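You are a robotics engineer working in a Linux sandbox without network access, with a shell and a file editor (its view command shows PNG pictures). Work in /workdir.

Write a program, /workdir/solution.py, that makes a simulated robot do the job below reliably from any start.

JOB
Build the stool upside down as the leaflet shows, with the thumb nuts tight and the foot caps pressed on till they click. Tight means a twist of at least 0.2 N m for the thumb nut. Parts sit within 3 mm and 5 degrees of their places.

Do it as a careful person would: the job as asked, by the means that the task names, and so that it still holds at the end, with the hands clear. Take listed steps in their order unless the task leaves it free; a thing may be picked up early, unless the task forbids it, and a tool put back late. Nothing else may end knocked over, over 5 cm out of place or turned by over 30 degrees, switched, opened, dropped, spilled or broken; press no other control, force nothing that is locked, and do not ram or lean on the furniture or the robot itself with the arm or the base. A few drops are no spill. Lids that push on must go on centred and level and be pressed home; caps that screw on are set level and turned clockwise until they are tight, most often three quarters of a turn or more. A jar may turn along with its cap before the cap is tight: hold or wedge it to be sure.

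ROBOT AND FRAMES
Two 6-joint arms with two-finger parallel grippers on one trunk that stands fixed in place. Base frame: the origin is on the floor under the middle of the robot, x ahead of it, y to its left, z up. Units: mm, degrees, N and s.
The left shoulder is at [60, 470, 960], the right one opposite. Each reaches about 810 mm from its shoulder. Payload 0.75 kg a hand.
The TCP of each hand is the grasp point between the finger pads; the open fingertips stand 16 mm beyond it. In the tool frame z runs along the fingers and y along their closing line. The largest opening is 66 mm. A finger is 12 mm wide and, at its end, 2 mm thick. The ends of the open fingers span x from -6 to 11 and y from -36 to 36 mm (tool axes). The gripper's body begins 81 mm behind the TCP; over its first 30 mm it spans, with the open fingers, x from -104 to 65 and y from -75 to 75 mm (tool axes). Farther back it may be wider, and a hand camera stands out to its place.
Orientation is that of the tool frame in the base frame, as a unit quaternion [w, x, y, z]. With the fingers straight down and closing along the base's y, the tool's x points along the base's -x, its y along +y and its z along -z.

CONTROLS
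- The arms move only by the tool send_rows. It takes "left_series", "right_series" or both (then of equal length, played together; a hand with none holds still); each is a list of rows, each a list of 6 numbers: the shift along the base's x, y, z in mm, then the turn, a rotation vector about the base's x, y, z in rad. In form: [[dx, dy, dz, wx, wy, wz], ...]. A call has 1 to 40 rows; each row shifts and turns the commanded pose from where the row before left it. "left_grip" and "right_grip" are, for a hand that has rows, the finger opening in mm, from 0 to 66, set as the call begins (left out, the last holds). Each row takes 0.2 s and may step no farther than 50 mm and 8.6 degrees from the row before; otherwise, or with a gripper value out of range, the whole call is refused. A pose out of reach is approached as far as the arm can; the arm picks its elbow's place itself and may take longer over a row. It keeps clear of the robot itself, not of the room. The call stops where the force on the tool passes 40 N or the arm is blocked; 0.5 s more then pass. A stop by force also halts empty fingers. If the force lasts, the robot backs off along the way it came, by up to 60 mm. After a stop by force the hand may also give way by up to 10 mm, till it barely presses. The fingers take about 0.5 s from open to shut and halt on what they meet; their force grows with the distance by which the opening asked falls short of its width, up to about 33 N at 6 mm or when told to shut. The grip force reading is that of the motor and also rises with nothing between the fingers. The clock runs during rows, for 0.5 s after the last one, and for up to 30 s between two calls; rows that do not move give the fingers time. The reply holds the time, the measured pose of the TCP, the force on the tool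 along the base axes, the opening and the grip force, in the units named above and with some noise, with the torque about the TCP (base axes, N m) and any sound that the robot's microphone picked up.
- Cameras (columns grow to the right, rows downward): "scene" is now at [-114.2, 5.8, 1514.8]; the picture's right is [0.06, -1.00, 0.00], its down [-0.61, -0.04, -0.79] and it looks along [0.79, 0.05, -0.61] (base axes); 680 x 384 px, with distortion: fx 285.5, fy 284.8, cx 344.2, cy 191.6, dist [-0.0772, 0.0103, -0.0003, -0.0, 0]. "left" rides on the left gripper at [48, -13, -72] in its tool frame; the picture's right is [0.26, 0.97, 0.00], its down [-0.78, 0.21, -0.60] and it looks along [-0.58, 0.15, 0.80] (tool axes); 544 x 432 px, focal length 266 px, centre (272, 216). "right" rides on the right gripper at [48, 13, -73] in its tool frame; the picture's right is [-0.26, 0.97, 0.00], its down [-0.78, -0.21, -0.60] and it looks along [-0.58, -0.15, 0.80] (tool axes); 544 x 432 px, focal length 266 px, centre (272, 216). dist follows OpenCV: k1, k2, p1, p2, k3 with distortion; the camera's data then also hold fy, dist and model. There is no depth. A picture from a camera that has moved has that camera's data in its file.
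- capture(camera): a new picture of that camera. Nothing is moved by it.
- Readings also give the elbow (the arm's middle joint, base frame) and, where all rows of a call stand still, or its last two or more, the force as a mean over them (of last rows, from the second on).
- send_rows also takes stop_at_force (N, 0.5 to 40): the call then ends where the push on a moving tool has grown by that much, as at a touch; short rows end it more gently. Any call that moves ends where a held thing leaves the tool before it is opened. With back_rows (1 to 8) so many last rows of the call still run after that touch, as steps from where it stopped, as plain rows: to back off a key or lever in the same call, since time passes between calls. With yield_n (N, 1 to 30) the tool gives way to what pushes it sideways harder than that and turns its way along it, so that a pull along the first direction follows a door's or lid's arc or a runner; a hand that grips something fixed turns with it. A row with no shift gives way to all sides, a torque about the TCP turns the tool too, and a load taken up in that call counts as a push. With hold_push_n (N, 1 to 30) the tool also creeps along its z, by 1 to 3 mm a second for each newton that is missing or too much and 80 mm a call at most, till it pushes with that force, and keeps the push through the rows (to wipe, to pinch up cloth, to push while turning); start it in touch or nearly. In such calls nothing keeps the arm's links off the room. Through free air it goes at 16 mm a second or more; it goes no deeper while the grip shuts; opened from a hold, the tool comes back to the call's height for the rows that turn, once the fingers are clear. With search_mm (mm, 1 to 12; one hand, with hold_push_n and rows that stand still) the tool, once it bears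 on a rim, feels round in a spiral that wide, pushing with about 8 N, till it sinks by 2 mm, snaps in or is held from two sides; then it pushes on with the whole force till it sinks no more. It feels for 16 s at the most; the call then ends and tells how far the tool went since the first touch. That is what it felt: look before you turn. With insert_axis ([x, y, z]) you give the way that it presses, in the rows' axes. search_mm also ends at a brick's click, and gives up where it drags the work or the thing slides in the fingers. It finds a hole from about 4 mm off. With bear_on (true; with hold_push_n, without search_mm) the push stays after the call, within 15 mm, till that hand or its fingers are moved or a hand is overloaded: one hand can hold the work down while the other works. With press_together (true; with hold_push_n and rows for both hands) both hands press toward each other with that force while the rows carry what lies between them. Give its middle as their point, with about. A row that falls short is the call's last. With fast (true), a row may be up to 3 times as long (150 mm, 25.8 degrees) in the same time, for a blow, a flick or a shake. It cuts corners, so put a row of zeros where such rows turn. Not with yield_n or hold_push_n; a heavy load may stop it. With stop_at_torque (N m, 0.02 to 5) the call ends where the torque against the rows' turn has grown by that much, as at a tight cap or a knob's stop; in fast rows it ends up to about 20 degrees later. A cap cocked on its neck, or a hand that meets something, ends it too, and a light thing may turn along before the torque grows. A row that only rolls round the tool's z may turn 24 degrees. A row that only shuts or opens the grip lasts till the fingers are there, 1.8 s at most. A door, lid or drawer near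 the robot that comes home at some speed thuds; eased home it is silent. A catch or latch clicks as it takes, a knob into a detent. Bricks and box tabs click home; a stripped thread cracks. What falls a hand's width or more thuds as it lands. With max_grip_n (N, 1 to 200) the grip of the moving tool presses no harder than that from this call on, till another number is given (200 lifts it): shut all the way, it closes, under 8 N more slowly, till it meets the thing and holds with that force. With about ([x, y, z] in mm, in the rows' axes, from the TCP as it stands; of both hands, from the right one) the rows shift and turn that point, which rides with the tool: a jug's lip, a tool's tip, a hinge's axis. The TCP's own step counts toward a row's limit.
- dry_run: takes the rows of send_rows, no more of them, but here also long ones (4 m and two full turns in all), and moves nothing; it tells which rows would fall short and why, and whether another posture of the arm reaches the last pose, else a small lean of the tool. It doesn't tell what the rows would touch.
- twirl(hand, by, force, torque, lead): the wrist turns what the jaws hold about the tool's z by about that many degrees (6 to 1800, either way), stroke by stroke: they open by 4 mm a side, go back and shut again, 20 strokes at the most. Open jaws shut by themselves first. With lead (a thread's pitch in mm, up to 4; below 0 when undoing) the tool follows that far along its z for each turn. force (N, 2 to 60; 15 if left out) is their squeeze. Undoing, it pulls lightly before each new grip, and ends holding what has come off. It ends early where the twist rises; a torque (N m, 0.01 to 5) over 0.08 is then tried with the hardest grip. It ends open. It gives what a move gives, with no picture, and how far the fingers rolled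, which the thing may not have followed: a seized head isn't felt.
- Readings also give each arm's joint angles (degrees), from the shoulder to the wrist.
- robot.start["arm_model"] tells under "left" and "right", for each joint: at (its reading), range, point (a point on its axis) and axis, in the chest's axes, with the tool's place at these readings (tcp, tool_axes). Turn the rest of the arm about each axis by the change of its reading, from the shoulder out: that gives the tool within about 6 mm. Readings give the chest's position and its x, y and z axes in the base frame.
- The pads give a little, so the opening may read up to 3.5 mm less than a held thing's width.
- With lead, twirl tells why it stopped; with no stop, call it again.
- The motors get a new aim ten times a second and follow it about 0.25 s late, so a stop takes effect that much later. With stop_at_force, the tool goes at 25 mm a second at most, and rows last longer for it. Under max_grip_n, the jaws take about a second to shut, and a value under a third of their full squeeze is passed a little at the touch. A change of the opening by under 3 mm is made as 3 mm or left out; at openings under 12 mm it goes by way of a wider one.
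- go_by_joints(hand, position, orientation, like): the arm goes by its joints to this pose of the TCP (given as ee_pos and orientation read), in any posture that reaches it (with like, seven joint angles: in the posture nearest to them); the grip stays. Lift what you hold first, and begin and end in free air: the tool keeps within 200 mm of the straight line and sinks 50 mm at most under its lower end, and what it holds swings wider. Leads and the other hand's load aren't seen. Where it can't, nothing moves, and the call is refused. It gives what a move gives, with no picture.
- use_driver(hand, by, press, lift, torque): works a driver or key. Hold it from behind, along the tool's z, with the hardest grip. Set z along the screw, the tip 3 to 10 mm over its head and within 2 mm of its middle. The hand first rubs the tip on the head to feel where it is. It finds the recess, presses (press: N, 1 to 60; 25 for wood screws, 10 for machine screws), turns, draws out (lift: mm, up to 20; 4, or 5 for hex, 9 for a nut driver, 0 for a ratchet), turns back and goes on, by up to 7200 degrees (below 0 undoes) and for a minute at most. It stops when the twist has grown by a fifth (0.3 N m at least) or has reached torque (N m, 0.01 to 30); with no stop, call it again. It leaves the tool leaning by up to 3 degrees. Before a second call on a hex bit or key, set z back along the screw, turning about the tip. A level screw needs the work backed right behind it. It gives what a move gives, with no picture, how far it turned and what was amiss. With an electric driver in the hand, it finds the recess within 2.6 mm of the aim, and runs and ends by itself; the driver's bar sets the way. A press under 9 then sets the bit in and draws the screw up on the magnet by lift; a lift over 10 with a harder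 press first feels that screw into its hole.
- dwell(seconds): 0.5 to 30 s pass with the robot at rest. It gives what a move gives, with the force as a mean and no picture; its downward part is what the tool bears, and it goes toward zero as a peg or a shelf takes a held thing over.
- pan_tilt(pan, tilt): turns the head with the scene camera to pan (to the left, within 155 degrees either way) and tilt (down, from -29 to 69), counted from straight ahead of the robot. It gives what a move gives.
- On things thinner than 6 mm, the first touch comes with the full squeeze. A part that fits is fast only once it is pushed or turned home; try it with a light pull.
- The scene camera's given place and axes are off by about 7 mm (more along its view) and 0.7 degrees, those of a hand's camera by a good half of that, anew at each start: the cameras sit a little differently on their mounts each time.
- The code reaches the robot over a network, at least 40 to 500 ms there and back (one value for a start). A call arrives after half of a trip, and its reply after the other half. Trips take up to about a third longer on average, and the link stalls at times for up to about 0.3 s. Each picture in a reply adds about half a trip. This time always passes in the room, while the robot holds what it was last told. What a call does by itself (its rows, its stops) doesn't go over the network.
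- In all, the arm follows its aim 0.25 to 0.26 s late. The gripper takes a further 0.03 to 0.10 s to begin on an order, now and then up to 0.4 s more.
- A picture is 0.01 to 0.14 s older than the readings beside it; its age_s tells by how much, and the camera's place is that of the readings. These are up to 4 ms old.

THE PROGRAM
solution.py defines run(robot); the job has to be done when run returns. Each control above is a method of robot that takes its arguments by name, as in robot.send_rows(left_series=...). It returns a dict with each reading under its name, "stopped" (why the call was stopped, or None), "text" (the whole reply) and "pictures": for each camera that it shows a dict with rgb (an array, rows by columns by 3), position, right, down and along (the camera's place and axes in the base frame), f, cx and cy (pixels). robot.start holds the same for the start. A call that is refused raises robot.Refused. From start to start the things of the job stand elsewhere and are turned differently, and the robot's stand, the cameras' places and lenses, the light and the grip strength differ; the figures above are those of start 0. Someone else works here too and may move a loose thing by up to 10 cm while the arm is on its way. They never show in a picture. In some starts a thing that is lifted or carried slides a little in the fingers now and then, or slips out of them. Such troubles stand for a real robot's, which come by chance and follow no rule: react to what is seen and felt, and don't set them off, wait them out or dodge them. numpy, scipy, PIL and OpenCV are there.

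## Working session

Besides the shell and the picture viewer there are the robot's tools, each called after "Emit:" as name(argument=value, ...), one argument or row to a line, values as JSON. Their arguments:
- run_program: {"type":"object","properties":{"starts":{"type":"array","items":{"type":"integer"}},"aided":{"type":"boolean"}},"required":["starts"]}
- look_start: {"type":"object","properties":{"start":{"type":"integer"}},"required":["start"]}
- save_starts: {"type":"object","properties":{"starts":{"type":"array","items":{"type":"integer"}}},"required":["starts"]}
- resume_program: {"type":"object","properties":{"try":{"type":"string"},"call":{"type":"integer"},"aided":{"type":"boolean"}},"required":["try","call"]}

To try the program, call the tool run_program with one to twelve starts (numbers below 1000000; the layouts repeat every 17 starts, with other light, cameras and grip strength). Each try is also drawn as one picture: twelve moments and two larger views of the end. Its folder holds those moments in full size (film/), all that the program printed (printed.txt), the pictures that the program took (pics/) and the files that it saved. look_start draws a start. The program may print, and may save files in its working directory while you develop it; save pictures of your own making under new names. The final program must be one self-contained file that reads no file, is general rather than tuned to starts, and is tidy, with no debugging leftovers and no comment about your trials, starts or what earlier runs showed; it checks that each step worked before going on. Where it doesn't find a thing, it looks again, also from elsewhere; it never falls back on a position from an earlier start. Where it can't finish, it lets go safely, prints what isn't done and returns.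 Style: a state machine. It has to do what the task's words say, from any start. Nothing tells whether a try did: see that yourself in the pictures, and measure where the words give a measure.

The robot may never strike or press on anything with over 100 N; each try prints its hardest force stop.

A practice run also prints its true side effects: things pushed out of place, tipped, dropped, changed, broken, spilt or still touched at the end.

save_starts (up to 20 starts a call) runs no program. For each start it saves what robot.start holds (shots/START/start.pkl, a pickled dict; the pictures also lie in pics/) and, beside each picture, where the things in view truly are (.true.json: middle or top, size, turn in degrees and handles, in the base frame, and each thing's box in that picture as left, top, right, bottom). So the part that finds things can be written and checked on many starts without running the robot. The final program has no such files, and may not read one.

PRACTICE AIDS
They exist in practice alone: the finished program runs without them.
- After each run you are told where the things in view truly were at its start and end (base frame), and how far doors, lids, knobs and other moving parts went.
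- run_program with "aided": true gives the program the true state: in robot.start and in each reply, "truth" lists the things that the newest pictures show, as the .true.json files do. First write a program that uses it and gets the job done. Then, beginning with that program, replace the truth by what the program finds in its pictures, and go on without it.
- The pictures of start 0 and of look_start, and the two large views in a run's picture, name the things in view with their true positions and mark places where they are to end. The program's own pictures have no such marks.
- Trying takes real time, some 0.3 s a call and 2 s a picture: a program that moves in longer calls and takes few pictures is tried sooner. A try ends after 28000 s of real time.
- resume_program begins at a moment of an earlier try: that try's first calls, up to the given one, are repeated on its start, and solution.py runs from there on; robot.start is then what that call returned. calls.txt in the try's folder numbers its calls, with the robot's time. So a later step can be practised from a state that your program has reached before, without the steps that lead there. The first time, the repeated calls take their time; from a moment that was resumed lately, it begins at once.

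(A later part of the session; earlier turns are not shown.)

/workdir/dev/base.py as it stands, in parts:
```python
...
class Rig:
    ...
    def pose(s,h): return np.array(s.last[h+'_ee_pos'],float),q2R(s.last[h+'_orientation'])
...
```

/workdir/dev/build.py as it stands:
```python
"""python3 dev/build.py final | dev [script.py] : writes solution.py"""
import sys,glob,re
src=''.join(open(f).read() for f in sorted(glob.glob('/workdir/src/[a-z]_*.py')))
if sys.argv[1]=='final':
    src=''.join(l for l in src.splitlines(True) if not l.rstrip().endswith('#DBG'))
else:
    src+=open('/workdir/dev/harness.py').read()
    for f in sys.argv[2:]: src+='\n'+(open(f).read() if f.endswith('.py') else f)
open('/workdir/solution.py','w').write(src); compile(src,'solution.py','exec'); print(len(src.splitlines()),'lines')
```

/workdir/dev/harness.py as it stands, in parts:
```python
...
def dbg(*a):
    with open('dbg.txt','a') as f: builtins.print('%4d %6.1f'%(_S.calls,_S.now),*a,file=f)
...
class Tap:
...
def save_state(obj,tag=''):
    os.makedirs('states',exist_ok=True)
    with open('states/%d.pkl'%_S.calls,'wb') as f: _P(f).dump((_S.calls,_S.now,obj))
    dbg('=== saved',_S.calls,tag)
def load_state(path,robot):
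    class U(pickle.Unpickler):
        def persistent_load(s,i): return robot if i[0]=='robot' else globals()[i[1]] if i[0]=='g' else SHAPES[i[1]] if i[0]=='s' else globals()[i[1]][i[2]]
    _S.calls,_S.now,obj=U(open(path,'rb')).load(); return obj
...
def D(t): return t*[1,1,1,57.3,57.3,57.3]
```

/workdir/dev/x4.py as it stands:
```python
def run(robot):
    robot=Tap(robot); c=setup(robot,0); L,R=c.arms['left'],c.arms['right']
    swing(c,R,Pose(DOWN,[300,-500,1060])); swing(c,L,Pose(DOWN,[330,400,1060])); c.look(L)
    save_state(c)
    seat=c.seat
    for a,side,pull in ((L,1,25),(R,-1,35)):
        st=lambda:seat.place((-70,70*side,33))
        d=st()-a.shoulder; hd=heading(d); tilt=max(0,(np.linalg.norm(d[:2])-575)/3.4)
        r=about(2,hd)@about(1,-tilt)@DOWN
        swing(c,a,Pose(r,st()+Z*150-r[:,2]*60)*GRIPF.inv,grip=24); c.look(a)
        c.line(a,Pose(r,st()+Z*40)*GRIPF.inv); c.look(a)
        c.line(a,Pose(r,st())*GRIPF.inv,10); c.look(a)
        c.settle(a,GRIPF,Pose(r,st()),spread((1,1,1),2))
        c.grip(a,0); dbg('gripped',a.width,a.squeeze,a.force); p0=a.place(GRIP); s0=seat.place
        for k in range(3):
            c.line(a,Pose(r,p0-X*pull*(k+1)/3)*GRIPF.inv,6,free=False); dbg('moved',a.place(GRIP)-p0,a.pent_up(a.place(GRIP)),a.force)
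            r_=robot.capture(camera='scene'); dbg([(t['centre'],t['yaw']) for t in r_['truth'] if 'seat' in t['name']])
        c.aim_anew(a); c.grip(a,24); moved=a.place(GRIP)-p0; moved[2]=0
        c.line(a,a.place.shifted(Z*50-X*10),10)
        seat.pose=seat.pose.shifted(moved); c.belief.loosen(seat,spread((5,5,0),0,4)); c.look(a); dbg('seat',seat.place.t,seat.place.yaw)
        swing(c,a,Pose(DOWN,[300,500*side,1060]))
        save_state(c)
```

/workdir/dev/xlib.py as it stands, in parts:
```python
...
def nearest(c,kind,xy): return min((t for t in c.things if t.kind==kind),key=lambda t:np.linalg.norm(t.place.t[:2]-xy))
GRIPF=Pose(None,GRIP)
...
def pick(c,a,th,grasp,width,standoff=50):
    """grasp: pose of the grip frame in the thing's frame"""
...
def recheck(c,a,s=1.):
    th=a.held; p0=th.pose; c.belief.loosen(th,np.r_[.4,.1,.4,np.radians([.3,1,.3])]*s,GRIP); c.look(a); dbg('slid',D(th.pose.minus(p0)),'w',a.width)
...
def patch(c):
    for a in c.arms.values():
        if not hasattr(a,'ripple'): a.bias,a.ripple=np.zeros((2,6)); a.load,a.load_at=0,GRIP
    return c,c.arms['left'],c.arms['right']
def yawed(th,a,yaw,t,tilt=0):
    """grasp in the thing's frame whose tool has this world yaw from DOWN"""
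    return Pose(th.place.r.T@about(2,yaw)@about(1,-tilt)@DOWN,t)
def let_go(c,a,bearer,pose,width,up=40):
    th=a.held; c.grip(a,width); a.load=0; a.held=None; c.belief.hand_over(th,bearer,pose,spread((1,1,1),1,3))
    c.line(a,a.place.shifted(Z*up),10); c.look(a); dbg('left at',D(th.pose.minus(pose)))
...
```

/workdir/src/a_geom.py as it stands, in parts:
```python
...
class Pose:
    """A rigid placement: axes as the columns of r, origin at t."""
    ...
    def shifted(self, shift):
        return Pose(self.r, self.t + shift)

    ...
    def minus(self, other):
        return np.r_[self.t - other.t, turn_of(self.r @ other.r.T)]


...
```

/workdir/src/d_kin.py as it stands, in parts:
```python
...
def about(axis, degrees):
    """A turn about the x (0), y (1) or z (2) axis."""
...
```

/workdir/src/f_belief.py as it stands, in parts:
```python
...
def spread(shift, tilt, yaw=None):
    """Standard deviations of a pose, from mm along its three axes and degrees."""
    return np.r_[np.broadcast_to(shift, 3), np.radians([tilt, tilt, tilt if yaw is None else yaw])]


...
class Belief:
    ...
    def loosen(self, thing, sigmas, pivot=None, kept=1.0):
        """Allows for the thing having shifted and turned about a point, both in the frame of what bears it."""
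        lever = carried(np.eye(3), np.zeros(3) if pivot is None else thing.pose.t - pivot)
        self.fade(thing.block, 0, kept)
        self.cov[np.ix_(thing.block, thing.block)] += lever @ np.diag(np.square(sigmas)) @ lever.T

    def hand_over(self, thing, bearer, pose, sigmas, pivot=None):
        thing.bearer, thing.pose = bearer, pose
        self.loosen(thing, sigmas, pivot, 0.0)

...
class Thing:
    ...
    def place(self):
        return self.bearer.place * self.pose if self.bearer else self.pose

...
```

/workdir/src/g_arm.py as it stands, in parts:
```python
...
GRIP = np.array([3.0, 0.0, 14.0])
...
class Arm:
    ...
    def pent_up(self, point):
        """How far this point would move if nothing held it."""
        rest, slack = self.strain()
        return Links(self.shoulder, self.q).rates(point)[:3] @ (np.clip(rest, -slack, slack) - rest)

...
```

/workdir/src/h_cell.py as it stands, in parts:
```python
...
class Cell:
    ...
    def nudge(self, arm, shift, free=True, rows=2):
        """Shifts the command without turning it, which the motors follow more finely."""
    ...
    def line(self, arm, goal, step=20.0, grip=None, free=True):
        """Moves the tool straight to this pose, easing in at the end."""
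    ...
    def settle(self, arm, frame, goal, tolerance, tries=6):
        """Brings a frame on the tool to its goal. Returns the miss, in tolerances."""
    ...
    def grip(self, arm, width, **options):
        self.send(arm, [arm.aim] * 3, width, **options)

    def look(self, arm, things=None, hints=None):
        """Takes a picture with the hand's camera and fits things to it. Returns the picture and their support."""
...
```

Emit:
run_program(
  starts=[0],
  aided=true,
)

```text
start 0: the program crashed; ended at 12 s after 5 calls; force stops 0; side effects: none; picture: runs/019_start0/film.png
truly, at the start (base frame, mm): stool seat middle [608.0, 68.0, 761.0], turned 87.0 degrees; tie strap middle [506.0, 343.0, 756.0], turned -67.0 degrees; tie strap middle [556.0, 364.0, 756.0], turned -67.0 degrees; gold stool leg middle [711.0, 535.0, 829.0], turned -58.0 degrees; washer middle [478.0, -139.0, 759.0], turned -97.0 degrees; gold stool leg middle [774.0, 348.0, 829.0], turned -116.0 degrees; washer middle [471.0, -189.0, 759.0], turned -97.0 degrees; gold stool leg middle [702.0, -210.0, 829.0], turned -89.0 degrees; washer middle [465.0, -238.0, 759.0], turned -97.0 degrees; gold stool leg middle [556.0, -425.0, 829.0], turned 10.0 degrees; thumb nut middle [405.0, -149.0, 748.0], turned 111.0 degrees; foot cap middle [557.0, 497.0, 752.0], turned -13.0 degrees; thumb nut middle [710.0, -331.0, 748.0], turned -57.0 degrees; foot cap middle [407.0, 220.0, 752.0], turned 173.0 degrees; thumb nut middle [394.0, -389.0, 748.0], turned 20.0 degrees; foot cap middle [367.0, 323.0, 752.0], turned 59.0 degrees
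truly, at the end (base frame, mm): stool seat middle [608.0, 68.0, 761.0], turned 87.0 degrees; tie strap middle [506.0, 343.0, 756.0], turned -67.0 degrees; tie strap middle [556.0, 364.0, 756.0], turned -67.0 degrees; gold stool leg middle [711.0, 535.0, 829.0], turned -58.0 degrees; gold stool leg middle [774.0, 348.0, 829.0], turned -116.0 degrees; washer middle [471.0, -189.0, 759.0], turned -97.0 degrees; gold stool leg middle [702.0, -210.0, 829.0], turned -89.0 degrees; washer middle [465.0, -238.0, 759.0], turned -97.0 degrees; gold stool leg middle [556.0, -425.0, 829.0], turned 10.0 degrees; washer middle [459.0, -288.0, 759.0], turned -97.0 degrees; thumb nut middle [405.0, -149.0, 748.0], turned 111.0 degrees; foot cap middle [557.0, 497.0, 752.0], turned -13.0 degrees; thumb nut middle [710.0, -331.0, 748.0], turned -57.0 degrees; foot cap middle [407.0, 220.0, 752.0], turned 173.0 degrees; thumb nut middle [394.0, -389.0, 748.0], turned 20.0 degrees; foot cap middle [367.0, 323.0, 752.0], turned 59.0 degrees
Traceback (most recent call last):
  File "solution.py", line 1049, in run
    swing(c,a,Pose(r,st()+Z*150-r[:,2]*60)*GRIPF.inv,grip=24); c.look(a)
    ~~~~~^^^^^^^^^^^^^^^^^^^^^^^^^^^^^^^^^^^^^^^^^^^^^^^^^^^^
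  File "solution.py", line 980, in swing
    q=a.joints_for(P,a.q); n=int(1.5*max(abs(q-a.q)*[1.5,1.5,1,.8,.8,.6])/step)+1
                                             ~^~~~
TypeError: unsupported operand type(s) for -: 'NoneType' and 'float'
```

```bash
cd /workdir && cut -c1-200 runs/019_start0/dbg.txt
```

```text
   0    0.0 mount 1.0 [-0.25  1.85  2.89  0.   -0.    0.  ]
   0    0.0 mount 0.9523809523809523 [ 4.28 -1.86 -3.45  0.01 -0.01  0.  ]
   3    8.6   follow r 26 miss [-0.08 -0.18 -0.05  0.03 -0.18 -0.19] F [2.4 0.  1.3] 
   4   11.0   follow l 7 miss [ 0.06  0.   -0.25  0.01  0.21  0.2 ] F [ 2.2 -1.7  1.6] 
   5   11.0   look l [-4.38 -3.48  2.75 -0.21  0.56  0.44] strap 0.78 cap 0.48 cap 0.55
   5   11.0 === saved 5 
```

```bash
cd /workdir && sed -i 's/st()+Z\*150-r\[:,2\]\*60/st()+Z*70-r[:,2]*40-unit(d*[1,1,0])*30/; s/-575)\/3.4/-565)\/3.4/' dev/x4.py && python3 dev/build.py dev dev/xlib.py dev/x4.py
```

```text
1061 lines
```

Emit:
run_program(
  starts=[0],
  aided=true,
)

```text
start 0: the program ran to its end; ended at 83 s after 46 calls; force stops 0; side effects: none; picture: runs/020_start0/film.png
truly, at the start (base frame, mm): stool seat middle [608.0, 68.0, 761.0], turned 87.0 degrees; tie strap middle [506.0, 343.0, 756.0], turned -67.0 degrees; tie strap middle [556.0, 364.0, 756.0], turned -67.0 degrees; gold stool leg middle [711.0, 535.0, 829.0], turned -58.0 degrees; washer middle [478.0, -139.0, 759.0], turned -97.0 degrees; gold stool leg middle [774.0, 348.0, 829.0], turned -116.0 degrees; washer middle [471.0, -189.0, 759.0], turned -97.0 degrees; gold stool leg middle [702.0, -210.0, 829.0], turned -89.0 degrees; washer middle [465.0, -238.0, 759.0], turned -97.0 degrees; gold stool leg middle [556.0, -425.0, 829.0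], turned 10.0 degrees; thumb nut middle [405.0, -149.0, 748.0], turned 111.0 degrees; foot cap middle [557.0, 497.0, 752.0], turned -13.0 degrees; thumb nut middle [710.0, -331.0, 748.0], turned -57.0 degrees; foot cap middle [407.0, 220.0, 752.0], turned 173.0 degrees; thumb nut middle [394.0, -389.0, 748.0], turned 20.0 degrees; foot cap middle [367.0, 323.0, 752.0], turned 59.0 degrees
truly, at the end (base frame, mm): stool seat middle [568.0, 64.0, 761.0], turned 87.0 degrees; tie strap middle [506.0, 343.0, 756.0], turned -67.0 degrees; tie strap middle [556.0, 364.0, 756.0], turned -67.0 degrees; gold stool leg middle [711.0, 535.0, 829.0], turned -58.0 degrees; gold stool leg middle [774.0, 348.0, 829.0], turned -116.0 degrees; washer middle [471.0, -189.0, 759.0], turned -97.0 degrees; gold stool leg middle [702.0, -210.0, 829.0], turned -89.0 degrees; washer middle [465.0, -238.0, 759.0], turned -97.0 degrees; gold stool leg middle [556.0, -425.0, 829.0], turned 10.0 degrees; washer middle [459.0, -288.0, 759.0], turned -97.0 degrees; thumb nut middle [405.0, -149.0, 748.0], turned 111.0 degrees; foot cap middle [557.0, 497.0, 752.0], turned -13.0 degrees; thumb nut middle [710.0, -331.0, 748.0], turned -57.0 degrees; foot cap middle [407.0, 220.0, 752.0], turned 173.0 degrees; thumb nut middle [394.0, -389.0, 748.0], turned 20.0 degrees; foot cap middle [367.0, 323.0, 752.0], turned 59.0 degrees
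```

```bash
cd /workdir && cut -c1-200 runs/020_start0/dbg.txt
```

```text
   0    0.0 mount 1.0 [-0.25  1.85  2.89  0.   -0.    0.  ]
   0    0.0 mount 0.9523809523809523 [ 4.28 -1.86 -3.45  0.01 -0.01  0.  ]
   3    8.6   follow r 26 miss [-0.12 -0.08 -0.13  0.02 -0.07 -0.14] F [ 2.  -0.3  2.5] 
   4   11.0   follow l 7 miss [ 0.14  0.   -0.25 -0.01  0.25  0.4 ] F [ 2.4 -1.4  0.8] 
   5   11.0   look l [-2.23 -2.06  0.54 -0.54  0.84  0.54] strap 0.78 cap 0.43 cap 0.45
   5   11.0 === saved 5 
   6   16.8   follow l 21 miss [-0.09  0.28 -0.35  0.06  0.4  -0.24] F [-4.7  2.   0. ] 
   7   16.8   look l [ 3.35  3.86 -0.16 -0.11  0.58  0.23] seat 0.60 strap 0.77 strap 0.73 leg 0.66
   8   19.8   follow l 6 miss [-0.2   0.26 -0.18  0.26  0.17 -0.15] F [-4.4  3.4  0.6] 
   9   19.8   look l [ 0.46  0.09  0.55 -0.06  0.05  0.09] seat 0.64
  10   22.6   follow l 6 miss [ 0.05 -0.03  0.55  0.1  -0.09 -0.12] F [-1.3  0.9  1.7] 
  11   22.6   look l [-0.33 -0.46  0.14  0.04 -0.06 -0.12] seat 0.59
  12   24.4   nudge [ 2.08 -2.14  3.2  -0.38 -0.2  -0.03] by [ 4.18 -2.94  5.75] exp [ 2.34 -1.65  3.1   0.21  0.3  -0.  ] got [ 3.92 -2.75  3.69  0.01  0.08 -0.01]
  13   25.6   nudge [-1.83  0.61 -0.49 -0.4  -0.28 -0.02] by [-2.33 -2.99  4.26] exp [-1.64  0.49 -0.13  0.25  0.36  0.04] got [-1.85 -1.35 -0.08  0.13  0.17 -0.12]
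  14   26.8   nudge [ 0.02  1.96 -0.41 -0.53 -0.44  0.1 ] by [2.77 4.16 2.89] exp [ 0.06  1.89 -0.08  0.16  0.24 -0.05] got [ 0.91  2.52 -0.08  0.07  0.18  0.12]
  15   28.4 gripped 5.3 32.7 [-1.8  1.   1.1]
  16   30.1   follow l 3 miss [ 0.22 -0.2   0.41  0.2  -0.97 -0.01] F [11.8 -6.8 -4.3] 
  16   30.1 moved [-5.05  1.29  0.17] [-2.98 -0.62 -0.22] [11.8 -6.8 -4.3]
  17   30.1 [([603.0, 70.0, 761.0], 88.0)]
  18   32.1   follow l 3 miss [ 0.35 -0.16  0.33  0.26 -0.9  -0.34] F [11.9 -4.3 -4.2] 
  18   32.1 moved [-12.59   2.43   0.11] [-4.   -2.46 -0.23] [11.9 -4.3 -4.2]
  19   32.1 [([597.0, 73.0, 761.0], 89.0)]
  20   34.4   follow l 4 miss [ 0.45 -0.04  0.06  0.41 -0.68 -0.45] F [10.2 -4.5 -3.9] 
  20   34.4 moved [-19.77   3.3    0.34] [-4.18 -4.05 -0.16] [10.2 -4.5 -3.9]
  21   34.4 [([591.0, 74.0, 761.0], 90.0)]
  24   40.2   follow l 8 miss [-0.17 -0.37  0.44  0.02 -0.26 -0.15] F [ 2.  -1.3 -1.7] 
  25   40.2   look l [ 0.33 -1.11  0.07 -0.13 -0.02 -0.1 ] seat 0.61 strap 0.69
  25   40.2 seat [591.06  72.17 739.95] -0.19184671348711171
  26   46.8   follow l 25 miss [-0.23 -0.3   0.22  0.04 -0.07  0.03] F [2.5 0.5 1.1] 
  26   46.8 === saved 26 
  27   52.6   follow r 23 miss [-0.04 -0.04  0.42  0.21  0.07  0.01] F [-2.9 -3.6 -0.4] 
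  28   52.6   look r [ 1.08 -1.9  -3.14 -2.48 -0.33  0.26] seat 0.73 leg 0.74
  29   55.7   follow r 6 miss [-0.01  0.37 -0.12 -0.01  0.48 -0.03] F [-5.2 -5.9 -0.1] 
  30   55.7   look r [ 0.85 -0.02  0.78 -0.01  0.06 -0.02] seat 0.74
  31   58.6   follow r 6 miss [ 0.05 -0.28  0.76  0.1  -0.57 -0.01] F [2.  1.6 1.4] 
  32   58.6   look r [-0.47 -0.31 -0.46 -0.04  0.09 -0.03] seat 0.65
  33   60.4   nudge [ 1.94  1.14  1.12 -0.15  0.01  0.01] by [5.84 0.44 3.82] exp [ 1.92  1.2   1.14 -0.34  0.23  0.32] got [ 0.46  1.26 -1.67 -0.48  0.49  0.2 ]
  34   61.7   nudge [ 1.48 -0.12  2.79  0.32 -0.48 -0.19] by [1.63 0.03 2.89] exp [ 1.6   0.01  2.77 -0.01  0.01  0.  ] got [ 1.53  0.08  2.1  -0.08  0.03  0.07]
  35   63.3 gripped 5.3 32.9 [-6.4 -6.1  0.8]
  36   65.0   follow r 3 miss [-0.5   0.21 -0.48  0.01  0.05 -0.3 ] F [10.8  8.2 -4.6] 
  36   65.0 moved [-6.38 -2.66  0.55] [-5.35  2.71 -0.66] [10.8  8.2 -4.6]
  37   65.0 [([585.0, 71.0, 761.0], 90.0)]
  38   67.4   follow r 5 miss [-0.77  0.05 -0.09 -0.21 -0.28 -0.05] F [11.3  6.7 -6.2] 
  38   67.4 moved [-15.82  -5.29   0.52] [-6.58  5.75 -0.08] [11.3  6.7 -6.2]
  39   67.4 [([577.0, 67.0, 761.0], 88.0)]
  40   69.9   follow r 5 miss [-0.87  0.02 -0.05 -0.67 -0.25  0.62] F [10.9  5.  -5.3] 
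  40   69.9 moved [-26.15  -6.62   0.58] [-7.91  7.04 -0.14] [10.9  5.  -5.3]
  41   69.9 [([568.0, 64.0, 761.0], 87.0)]
  44   75.6   follow r 8 miss [-0.03 -0.06 -0.29 -0.11 -0.01  0.05] F [ 3.5  4.2 -1. ] 
  45   75.6   look r [-0.15  0.06 -0.38  0.06  0.01 -0.01] seat 0.78
  45   75.6 seat [567.51  61.51 739.27] -3.0297393789960347
  46   82.5   follow r 26 miss [ 0.32 -0.23 -0.17 -0.17 -0.05  0.14] F [3.3 0.1 1.9] 
  46   82.5 === saved 46 
```

```bash
cd /workdir && sed -e "s#c=setup(robot,0); L,R=c.arms\['left'\],c.arms\['right'\]#c,L,R=patch(load_state('/workdir/runs/020_start0/states/46.pkl',robot))#" -e '/swing(c,R,Pose(DOWN,\[300,-500/d' -e 's/((L,1,25),(R,-1,35))/((R,-1,60),)/' dev/x4.py > dev/x5.py && python3 dev/build.py dev dev/xlib.py dev/x5.py
```

```text
1060 lines
```

Emit:
resume_program(
  try="020_start0",
  call=46,
  aided=true,
)

```text
start 0: the program ran to its end; ended at 120 s after 20 calls; force stops 0; side effects: none; picture: runs/021_start0/film.png
truly, at the start (base frame, mm): stool seat middle [608.0, 68.0, 761.0], turned 87.0 degrees; tie strap middle [506.0, 343.0, 756.0], turned -67.0 degrees; tie strap middle [556.0, 364.0, 756.0], turned -67.0 degrees; gold stool leg middle [711.0, 535.0, 829.0], turned -58.0 degrees; washer middle [478.0, -139.0, 759.0], turned -97.0 degrees; gold stool leg middle [774.0, 348.0, 829.0], turned -116.0 degrees; washer middle [471.0, -189.0, 759.0], turned -97.0 degrees; gold stool leg middle [702.0, -210.0, 829.0], turned -89.0 degrees; washer middle [465.0, -238.0, 759.0], turned -97.0 degrees; gold stool leg middle [556.0, -425.0, 829.0], turned 10.0 degrees; thumb nut middle [405.0, -149.0, 748.0], turned 111.0 degrees; foot cap middle [557.0, 497.0, 752.0], turned -13.0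 degrees; thumb nut middle [710.0, -331.0, 748.0], turned -57.0 degrees; foot cap middle [407.0, 220.0, 752.0], turned 173.0 degrees; thumb nut middle [394.0, -389.0, 748.0], turned 20.0 degrees; foot cap middle [367.0, 323.0, 752.0], turned 59.0 degrees
truly, at the end (base frame, mm): stool seat middle [525.0, 50.0, 761.0], turned 82.0 degrees; tie strap middle [506.0, 343.0, 756.0], turned -67.0 degrees; tie strap middle [556.0, 364.0, 756.0], turned -67.0 degrees; gold stool leg middle [711.0, 535.0, 829.0], turned -58.0 degrees; gold stool leg middle [774.0, 348.0, 829.0], turned -116.0 degrees; washer middle [471.0, -189.0, 759.0], turned -97.0 degrees; gold stool leg middle [702.0, -210.0, 829.0], turned -89.0 degrees; washer middle [465.0, -238.0, 759.0], turned -97.0 degrees; gold stool leg middle [556.0, -425.0, 829.0], turned 10.0 degrees; washer middle [459.0, -288.0, 759.0], turned -97.0 degrees; thumb nut middle [405.0, -149.0, 748.0], turned 111.0 degrees; foot cap middle [557.0, 497.0, 752.0], turned -13.0 degrees; thumb nut middle [710.0, -331.0, 748.0], turned -57.0 degrees; foot cap middle [394.0, 224.0, 752.0], turned 138.0 degrees; thumb nut middle [394.0, -389.0, 748.0], turned 20.0 degrees; foot cap middle [367.0, 323.0, 752.0], turned 59.0 degrees
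```

```bash
cd /workdir && tail -14 runs/021_start0/dbg.txt | cut -c1-200
```

```text
  56  100.8   follow r 6 miss [-0.81  0.16 -0.35 -0.04 -0.04 -0.01] F [10.8  7.3 -4.6] 
  56  100.8 moved [-12.33  -4.74   0.36] [-7.48  4.89 -0.4 ] [10.8  7.3 -4.6]
  57  100.8 [([557.0, 57.0, 761.0], 86.0)]
  58  103.8   follow r 8 miss [-1.06 -0.03  0.12 -0.54 -0.59  0.45] F [10.4  4.1 -3.9] 
  58  103.8 moved [-29.57  -7.07   0.34] [-9.5   7.48 -0.26] [10.4  4.1 -3.9]
  59  103.8 [([541.0, 53.0, 761.0], 84.0)]
  60  107.0   follow r 8 miss [-1.17  0.21 -0.42 -0.71 -0.02  0.52] F [10.7  3.9 -4.7] 
  60  107.0 moved [-48.    -7.22   0.42] [-11.5    7.15  -0.41] [10.7  3.9 -4.7]
  61  107.0 [([526.0, 50.0, 761.0], 82.0)]
  64  112.7   follow r 8 miss [ 0.02 -0.05 -0.46 -0.43  0.37  0.47] F [ 3.1  3.1 -1.8] 
  65  112.7   look r [-0.08  0.11 -0.05  0.06  0.    0.02] seat 0.73
  65  112.7 seat [524.55  47.96 738.53] -8.114465392619863
  66  119.5   follow r 24 miss [-0.12 -0.62  0.01  0.08  0.   -0.25] F [2.6 1.  1. ] 
  66  119.5 === saved 66 
```

View /workdir/runs/021_start0/film.png

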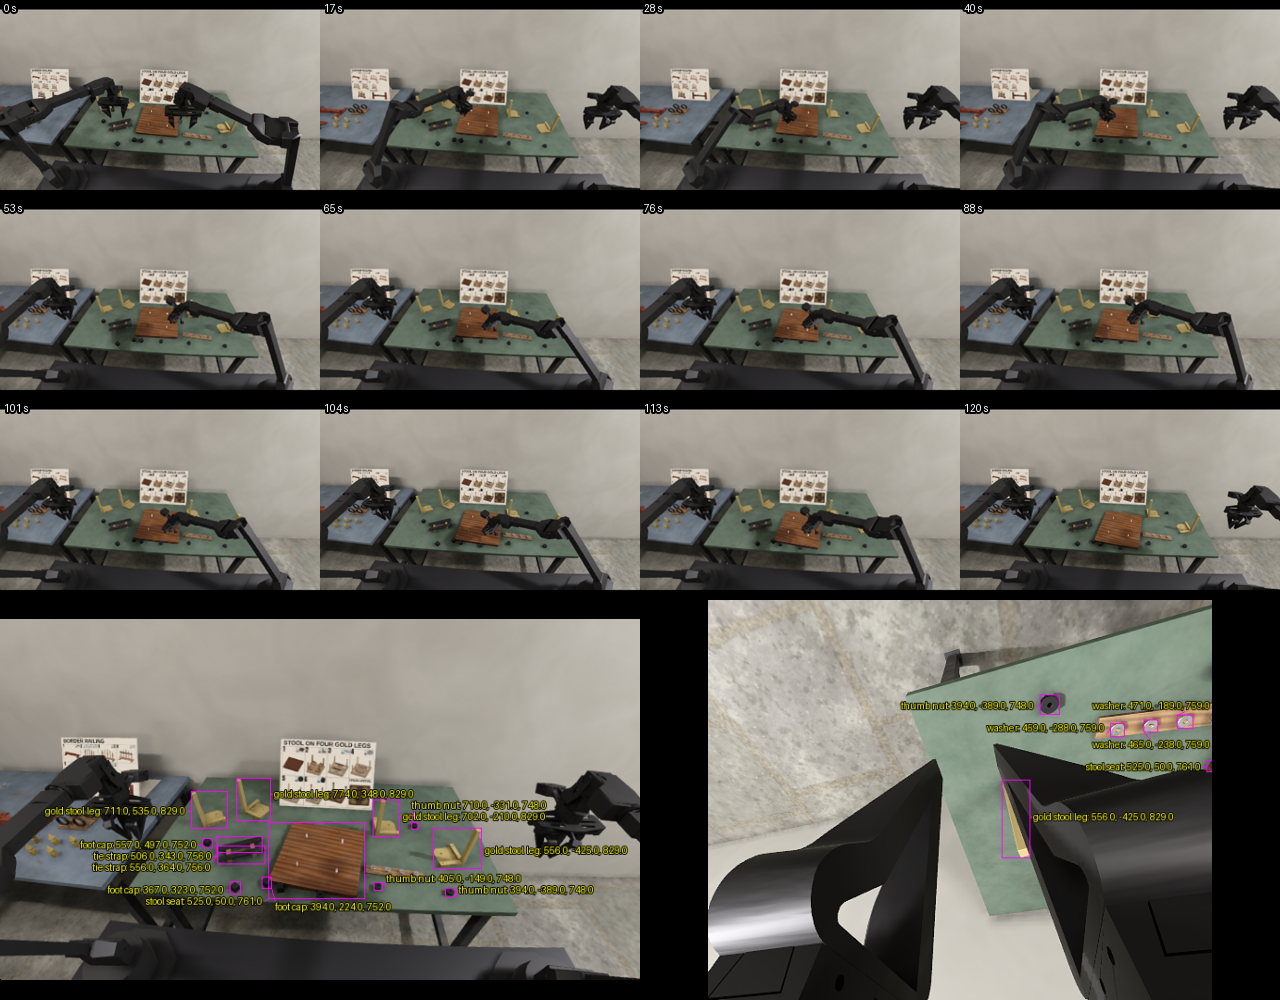

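```bash
cd /workdir; ls runs/014_start3/pics runs/015_start3/pics runs/017_start3/pics | grep png | tr '\n' ' '; grep -n "gripped\|RESULT" runs/015_start3/dbg.txt runs/017_start3/dbg.txt; cat dev/models.py
```

```text
054_right.png 057_right.png 062_right.png 076_right.png 082_right.png 085_right.png 086_scene.png 090_right.png 097_right.png 098_scene.png 013_right.png 015_right.png 018_right.png 021_right.png 023_right.png 026_right.png 028_right.png 031_right.png 033_right.png 036_right.png 037_scene.png 040_right.png 041_scene.png 043_right.png 046_right.png 050_right.png 059_right.png 061_right.png 063_right.png 067_right.png 069_right.png 071_right.png 072_scene.png 075_scene.png 076_right.png 079_scene.png 080_right.png 083_scene.png 084_right.png 075_scene.png 077_left.png 080_left.png 082_left.png 086_left.png 094_left.png 096_left.png 099_left.png 103_left.png 105_left.png 108_left.png 109_scene.png 113_left.png 114_scene.png 118_left.png 119_scene.png 123_left.png 124_scene.png 128_left.png 129_scene.png 133_scene.png runs/015_start3/dbg.txt:10:  19   27.9 gripped 18.6 29.1 [-0.16 -0.55 -0.38 -0.17 -0.2  -0.12]
runs/015_start3/dbg.txt:28:  28   40.1 RESULT True
runs/015_start3/dbg.txt:53:  50   63.8 gripped 25.1 28.4 [-0.37 -0.44  0.04 -0.12  0.01  0.  ]
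runs/015_start3/dbg.txt:69:  58   78.9 RESULT True
runs/017_start3/dbg.txt:20:  77   98.5 gripped 21.3 29.3 [ 0.67  0.45 -0.35  0.02  0.07  0.05]
runs/017_start3/dbg.txt:39:  87  116.8 RESULT True
D0=dict(seat_half=150,seat_h=22,seat_r=12,seat_bev=1.5,stud_x=71,stud_y=71,stud_r=3,stud_top=42,stud_ch=0.7,pin_a=126,pin_b=50,pin_r=2,pin_top=32,pin_cone=3,pin_tip=0.8,
        tube=16,rail=88,rail_h=16,post=178,plate=82,plate_t=3,plate_cut=14,hole=55,hole_r=3.5,pinh=76,pinh_r=2.5,
        st_l=85,st_w=12,st_t=5,st_hole=71,st_hr=4.5,cap_w=11,cap_h=24,cap_b=1.0,nut_r=13,nut_h=17,nut_boss=7,nut_bh=7,nut_b=1.,nut_hr=3.5,w_r=10,w_t=2,w_hr=3.5,f=266.1)
def seat_model(d):
    h,r,b,H=d['seat_half'],d['seat_r'],d['seat_bev'],d['seat_h']
    m=[Solid([(rounded_square(h-b,r-b),0),(rounded_square(h,r),b),(rounded_square(h,r),H-b),(rounded_square(h-b,r-b),H)],'wood')]
    for sx,sy in itertools.product((1,-1),(1,-1)):
        m.append(turned([(d['stud_r'],H),(d['stud_r'],d['stud_top']-d['stud_ch']),(d['stud_r']-d['stud_ch'],d['stud_top'])],'steel',(sx*d['stud_x'],sy*d['stud_y']),16))
        for a,bb in((d['pin_a'],d['pin_b']),(d['pin_b'],d['pin_a'])):
            m.append(turned([(d['pin_r'],H),(d['pin_r'],d['pin_top']-d['pin_cone']),(d['pin_tip'],d['pin_top'])],'steel',(sx*a,sy*bb),12))
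    return m
def leg_model(d):
    t=d['tube']/2;L=d['rail'];P=d['plate'];c=d['plate_cut']
    return [prism(oblong(-t,t,-t,t),0,d['post'],'gold'),prism(oblong(t,L,-t,t),0,d['rail_h'],'gold'),prism(oblong(-t,t,t,L),0,d['rail_h'],'gold'),
        prism(np.array([[t,t],[P,t],[P,P-c],[P-c,P],[t,P]]),0,d['plate_t'],'gold',False),
        Hole((d['hole'],d['hole'],d['plate_t']),d['hole_r'],'gold'),Hole((d['pinh'],0,d['rail_h']),d['pinh_r'],'gold'),Hole((0,d['pinh'],d['rail_h']),d['pinh_r'],'gold')]
def strap_model(d): return [prism(oblong(-d['st_l'],d['st_l'],-d['st_w'],d['st_w']),0,d['st_t'],'black',False)]+[Hole((s*d['st_hole'],0,d['st_t']),d['st_hr'],'black') for s in(1,-1)]
def cap_model(d):
    w,b=d['cap_w'],d['cap_b']; return [Solid([(oblong(-w,w,-w,w),0),(oblong(-w,w,-w,w),d['cap_h']-b),(oblong(b-w,w-b,b-w,w-b),d['cap_h'])],'black')]
def nut_model(d): return [turned([(d['nut_r'],d['nut_bh']),(d['nut_r'],d['nut_h']-d['nut_b']),(d['nut_r']-d['nut_b'],d['nut_h'])],'black'),turned([(d['nut_boss'],0),(d['nut_boss'],d['nut_bh'])],'black'),Hole((0,0,d['nut_h']),d['nut_hr'],'black')]
def washer_model(d): return [turned([(d['w_r'],0),(d['w_r'],d['w_t'])],'steel'),Hole((0,0,d['w_t']),d['w_hr'],'steel')]
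MK=dict(seat=seat_model,leg=leg_model,strap=strap_model,cap=cap_model,nut=nut_model,washer=washer_model)
def truth_bodies(L):
    th={}
    for _,r in L:
        for t in r.get('truth',[]) or []: th[(t['name'],tuple(t['centre']))]=t
    B=[]
    for t in th.values():
        k={'stool seat':'seat','gold stool leg':'leg','tie strap':'strap','foot cap':'cap','thumb nut':'nut','washer':'washer'}.get(t['name'])
        if k:
            P=Pose.flat(t['centre'][0],t['centre'][1],t['foot_top_z'][0],t['yaw'])
            if k=='leg': P=P*Pose(None,(-40,-40,0))
            B.append([k,P])
    return B
```

```bash
cd /workdir && python3 - <<'EOF'
import cv2,numpy as np
fs=['015_start3/pics/013_right','015_start3/pics/015_right','015_start3/pics/018_right','015_start3/pics/059_right','017_start3/pics/077_left','017_start3/pics/080_left']
ims=[(255*(cv2.imread('runs/'+f+'.png')/255)**.7).astype('uint8')[::-1,::-1] for f in fs]
cv2.imwrite('v/a.png',cv2.resize(np.vstack([np.hstack(ims[:3]),np.hstack(ims[3:])]),None,fx=.86,fy=.86,interpolation=cv2.INTER_AREA))
EOF
```

```text
(no output)
```

View /workdir/v/a.png

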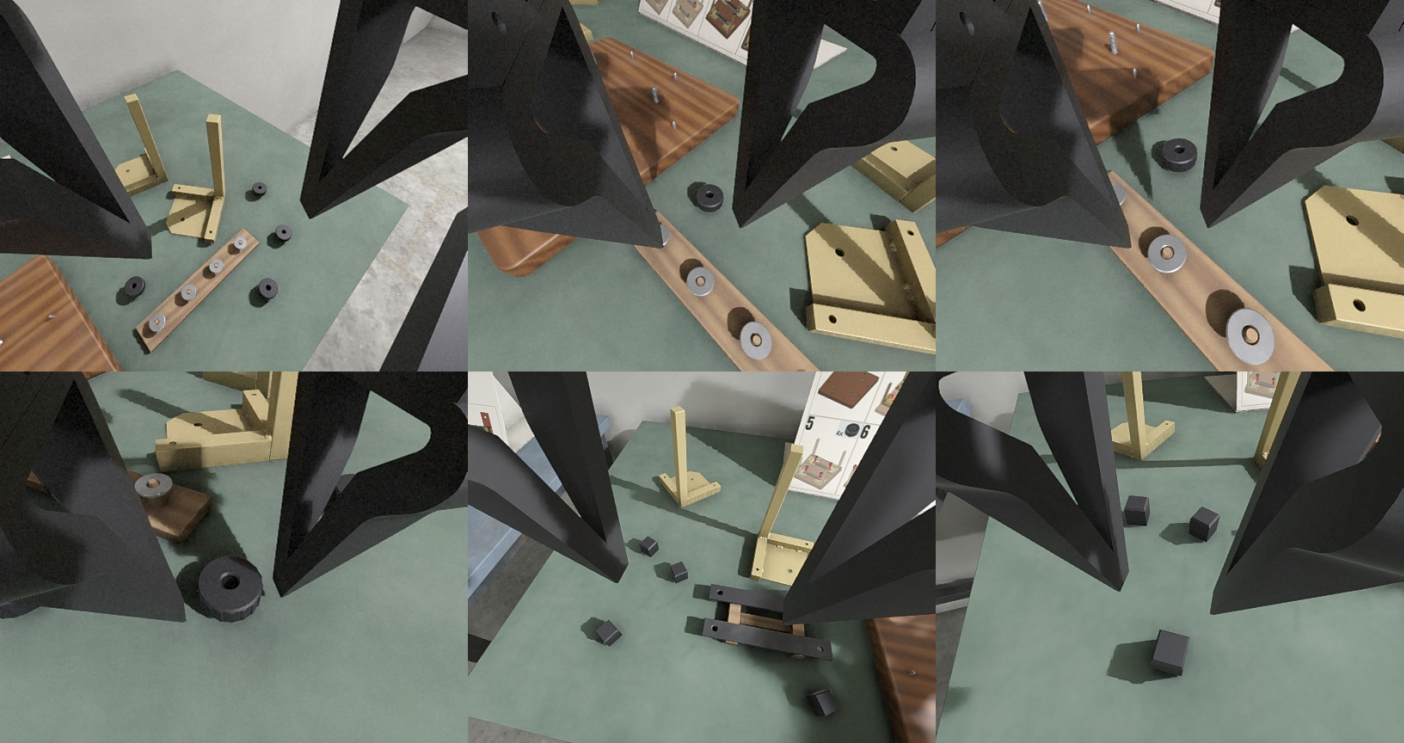

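```bash
cd /workdir && cat > dev/x6.py <<'EOF'
def wtruth(c):
    r=c.robot.capture(camera='scene'); dbg('TRUTH',[(t['centre'],t['tilt'],t['foot_top_z']) for t in r['truth'] if t['name']=='washer' and t['centre'][1]>-150])
def run(robot):
    robot=Tap(robot); c,L,R=patch(load_state('/workdir/runs/008_start3/states/9.pkl',robot))
    w=nearest(c,'washer',(390,-225))
    pick(c,R,w,yawed(w,R,0,(0,0,1)),32,30)
    c.line(R,R.place.shifted(Z*40),10); recheck(c,R)
    spot=Pose(w.pose.r*0+c.seat.place.r.T@w.place.r,(-100,-20,22)); F=lambda:w.pose
    c.line(R,(c.seat.place*spot).shifted(Z*30)*F().inv,15); recheck(c,R)
    c.line(R,(c.seat.place*spot).shifted(Z*3)*F().inv,8); recheck(c,R)
    let_go(c,R,c.seat,spot,32); wtruth(c); save_state(c)
    for yaw,tilt,press in ((0,0,1.5),(60,0,4),(0,15,1.5),(0,0,-.3)):
        w.pose=Pose(about(2,w.pose.yaw),np.r_[w.pose.t[:2],22]); c.belief.loosen(w,spread((1,1,.1),.1),kept=0); c.look(R)
        g=yawed(w,R,yaw,(0,0,2.3+5*np.sin(np.radians(tilt))),tilt); tool=lambda up=0:(w.place*g*GRIPF.inv).shifted(Z*up)
        c.line(R,tool(25),grip=30); c.look(R); c.line(R,tool(4),8); c.look(R)
        c.settle(R,GRIPF,tool(3)*GRIPF,spread((.8,.8,1.5),.5))
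        for k in range(8):
            h=(R.place(GRIP)-tool()(GRIP))[2]; pent=R.pent_up(R.place(GRIP)); dbg('h',h,'pent',pent,R.force)
            if pent[2]<-press and press>0 or press<0 and h<-press+.3: break
            c.nudge(R,-Z*(1.5 if press>0 else 1),False)
        before=R.place; c.grip(R,0); dbg('gripped',R.width,R.squeeze,D(R.place.minus(before)))
        c.belief.hand_over(w,R,R.place.inv*w.place,spread((1,1,1),1),GRIP); R.held=w
        c.line(R,R.place.shifted(Z*35),10); dbg('width',R.width); recheck(c,R,2); wtruth(c)
        if R.width<10: 
            c.grip(R,32); c.belief.hand_over(w,c.seat,spot,spread((4,4,.1),.1)); R.held=None; c.look(R); continue
        dbg('in hand',w.pose.t,w.place.lean)
        sp=Pose(about(2,(c.seat.place.inv*w.place).yaw),spot.t)
        c.line(R,(c.seat.place*sp).shifted(Z*2)*F().inv,8); let_go(c,R,c.seat,sp,32); wtruth(c)
EOF
python3 dev/build.py dev dev/xlib.py dev/x6.py
```

```text
1067 lines
```

Emit:
resume_program(
  try="008_start3",
  call=9,
  aided=true,
)

```text
start 3: the program ran to its end; ended at 139 s after 109 calls; force stops 0; side effects: none; picture: runs/022_start3/film.png
truly, at the start (base frame, mm): stool seat middle [430.0, 37.0, 761.0], turned -87.0 degrees; tie strap middle [382.0, 334.0, 756.0], turned -89.0 degrees; tie strap middle [436.0, 335.0, 756.0], turned -89.0 degrees; gold stool leg middle [522.0, 309.0, 829.0], turned 175.0 degrees; washer middle [390.0, -175.0, 759.0], turned -90.0 degrees; gold stool leg middle [681.0, 507.0, 829.0], turned -47.0 degrees; washer middle [390.0, -225.0, 759.0], turned -90.0 degrees; gold stool leg middle [641.0, -288.0, 829.0], turned -15.0 degrees; washer middle [390.0, -275.0, 759.0], turned -90.0 degrees; gold stool leg middle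 [490.0, -311.0, 829.0], turned 36.0 degrees; washer middle [390.0, -325.0, 759.0], turned -90.0 degrees; thumb nut middle [440.0, -426.0, 748.0], turned 72.0 degrees; foot cap middle [349.0, 544.0, 752.0], turned -31.0 degrees; thumb nut middle [451.0, -176.0, 748.0], turned -174.0 degrees; foot cap middle [460.0, 475.0, 752.0], turned 128.0 degrees; thumb nut middle [354.0, -388.0, 748.0], turned 109.0 degrees
truly, at the end (base frame, mm): stool seat middle [430.0, 37.0, 761.0], turned -87.0 degrees; tie strap middle [382.0, 334.0, 756.0], turned -89.0 degrees; tie strap middle [436.0, 335.0, 756.0], turned -89.0 degrees; gold stool leg middle [522.0, 309.0, 829.0], turned 175.0 degrees; washer middle [390.0, -175.0, 759.0], turned -90.0 degrees; gold stool leg middle [681.0, 507.0, 829.0], turned -47.0 degrees; washer middle [330.0, 13.0, 763.0], turned -69.0 degrees; gold stool leg middle [641.0, -288.0, 829.0], turned -15.0 degrees; washer middle [390.0, -275.0, 759.0], turned -90.0 degrees; gold stool leg middle [490.0, -311.0, 829.0], turned 36.0 degrees; washer middle [390.0, -325.0, 759.0], turned -90.0 degrees; foot cap middle [349.0, 544.0, 752.0], turned -31.0 degrees; thumb nut middle [451.0, -176.0, 748.0], turned -174.0 degrees; foot cap middle [460.0, 475.0, 752.0], turned 128.0 degrees; thumb nut middle [354.0, -388.0, 748.0], turned 109.0 degrees; foot cap middle [499.0, 536.0, 752.0], turned 66.0 degrees
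```

```bash
cd /workdir && grep -v "follow\|look\|nudge\|joints" runs/022_start3/dbg.txt | cut -c1-160
```

```text
  23   30.2 gripped 18.6 29.1 [1.25 0.26 0.24 0.02 0.34 0.05]
  24   30.2 in hand [-0.07 -0.11  0.54 -0.3  -0.39 -0.1 ]
  26   32.9 slid [-0.18  0.    0.3   0.09  0.11 -0.05] w 18.6
  28   39.2 slid [-0.13 -0.05  0.27  0.12  0.43  0.06] w 18.6
  30   41.4 slid [-0.1  -0.05  0.15 -0.12 -0.05  0.06] w 18.6
  33   45.5 left at [-1.05 -1.15 -0.53  0.06  0.15  0.18]
  34   45.5 TRUTH [([330.0, 10.0, 763.0], 0, [762.0, 764.0])]
  34   45.5 === saved 34 
  39   49.6 h 3.821149472579691 pent [-0.37 -0.28 -1.22] [0.4 2.1 0.6]
  40   50.9 h 0.4314684437234746 pent [0. 0. 0.] [1.1 1.3 1.2]
  41   52.0 h 0.12464967893424728 pent [-0.    0.17 -0.  ] [0.8 2.5 8.9]
  42   53.0 h 0.01400647100876995 pent [ 0.07  0.12 -0.87] [ 0.5 -0.5  9.8]
  43   54.0 h 0.016586317174983378 pent [-0.16 -0.18 -2.7 ] [-0.6 -0.8 11. ]
  44   55.5 gripped 18.6 29.2 [ 0.3   1.51  0.05  0.42 -0.11 -0.08]
  45   57.5 width 18.6
  46   57.5 slid [-1.58  1.33  1.01 -0.35  1.79  0.  ] w 18.6
  47   57.5 TRUTH [([332.0, 14.0, 803.0], 1, [801.0, 804.0])]
  47   57.5 in hand [ 1.98 -0.32 17.35] 1.6349484906934388
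  51   64.1 left at [-1.94 -1.77 -0.81 -0.04  0.17  0.07]
  52   64.1 TRUTH [([329.0, 9.0, 763.0], 0, [762.0, 764.0])]
  59   74.3 h 4.21728839641014 pent [0. 0. 0.] [ 3.   4.8 -1.7]
  60   75.3 h 4.364411700798314 pent [-0.03  0.17 -0.  ] [ 2.5  4.3 -1.1]
  61   76.4 h 2.775924547003683 pent [0. 0. 0.] [ 2.7  5.2 -0.6]
  62   77.4 h 2.565514571742142 pent [-0.02  0.01 -0.  ] [ 2.7  4.9 -1.7]
  63   78.5 h 2.6422461158309716 pent [-0.11  0.06 -0.  ] [ 2.7  4.7 -1.1]
  64   79.5 h 2.7159932845091816 pent [0.02 0.32 0.  ] [ 1.5  3.2 -0.1]
  65   80.5 h 2.659813745933093 pent [-0.01  0.01 -0.  ] [ 1.6  2.3 -0.5]
  66   81.6 h 2.776463764047321 pent [0.18 0.33 0.01] [ 0.9  2.1 -0.1]
  68   84.0 gripped 0.0 22.0 [-0.52  0.97  0.08  0.22  0.09 -0.02]
  69   86.1 width 0.0
  70   86.1 slid [-0.  0.  0.  0.  0.  0.] w 0.0
  71   86.1 TRUTH [([329.0, 9.0, 763.0], 0, [762.0, 764.0])]
  81   99.3 h 2.298807006111815 pent [0. 0. 0.] [-0.7 -0.1 -1.4]
  82  100.4 h 2.3952754153660862 pent [0. 0. 0.] [-0.7 -0.3 -0.1]
  83  101.4 h 2.4955876385868123 pent [0. 0. 0.] [-1.  -3.1  0.9]
  84  102.5 h 2.6669183600117776 pent [0.09 0.36 0.03] [-1.6 -2.9  0.5]
  85  103.5 h 2.655213865755968 pent [0.18 0.69 0.05] [-1.5 -2.6  0.4]
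  86  104.5 h 2.8125439069031017 pent [0.09 0.34 0.03] [-0.8 -0.8  1. ]
  87  105.6 h 2.7038321865544503 pent [ 0.11  0.52 -0.15] [-1.1 -2.7  0.5]
  88  106.6 h 1.731388200645597 pent [ 0.24  0.84 -0.19] [-2.5 -2.   1.1]
  90  109.1 gripped 18.2 28.8 [ 0.27 -0.08 -0.3   0.11  0.14 -0.08]
  91  111.1 width 18.2
  92  111.1 slid [-2.43  1.5   0.68 -0.3   4.25  0.02] w 18.2
  93  111.1 TRUTH [([330.0, 12.0, 800.0], 1, [799.0, 802.0])]
  93  111.1 in hand [ 3.38 -0.35 17.65] 4.443300764973897
  94  113.6     >> send_rows ['stopped in row 8 (right hand): the held thing left the tool; the commanded pose is now the measured one']
  98  118.1 left at [ 1.27  3.18 -0.26 -0.    0.09 -0.73]
  99  118.1 TRUTH [([332.0, 15.0, 763.0], 0, [762.0, 764.0])]
 105  124.7 h 2.4819312302014396 pent [0. 0. 0.] [-3.1 -5.7 -0.3]
 106  125.7 h 2.0453420126059427 pent [-0.26 -0.52 -0.24] [-1.9 -3.9  1.6]
 107  126.7 h 1.539165255975604 pent [-0.15 -0.06 -0.36] [-1.8 -3.9  0.9]
 108  127.8 h 1.256039844924544 pent [-0.15 -0.27 -0.87] [-0.9 -2.7  1.4]
 109  128.8 h 0.2549421164517298 pent [-0.1  -0.18 -0.59] [-3.1 -4.6  1.8]
 110  130.2 gripped 19.0 29.2 [ 0.62  0.75  0.03  0.21 -0.12 -0.01]
 111  132.3 width 19.0
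 112  132.3 slid [-1.81  1.78  1.3  -0.42  1.61  0.02] w 19.0
 113  132.3 TRUTH [([334.0, 18.0, 802.0], 1, [800.0, 803.0])]
 113  132.3 in hand [ 3.21 -0.48 17.85] 1.6582423287927859
 117  138.8 left at [-0.88  1.46 -0.84 -0.09  0.16 -0.1 ]
 118  138.8 TRUTH [([330.0, 13.0, 763.0], 0, [762.0, 764.0])]
```

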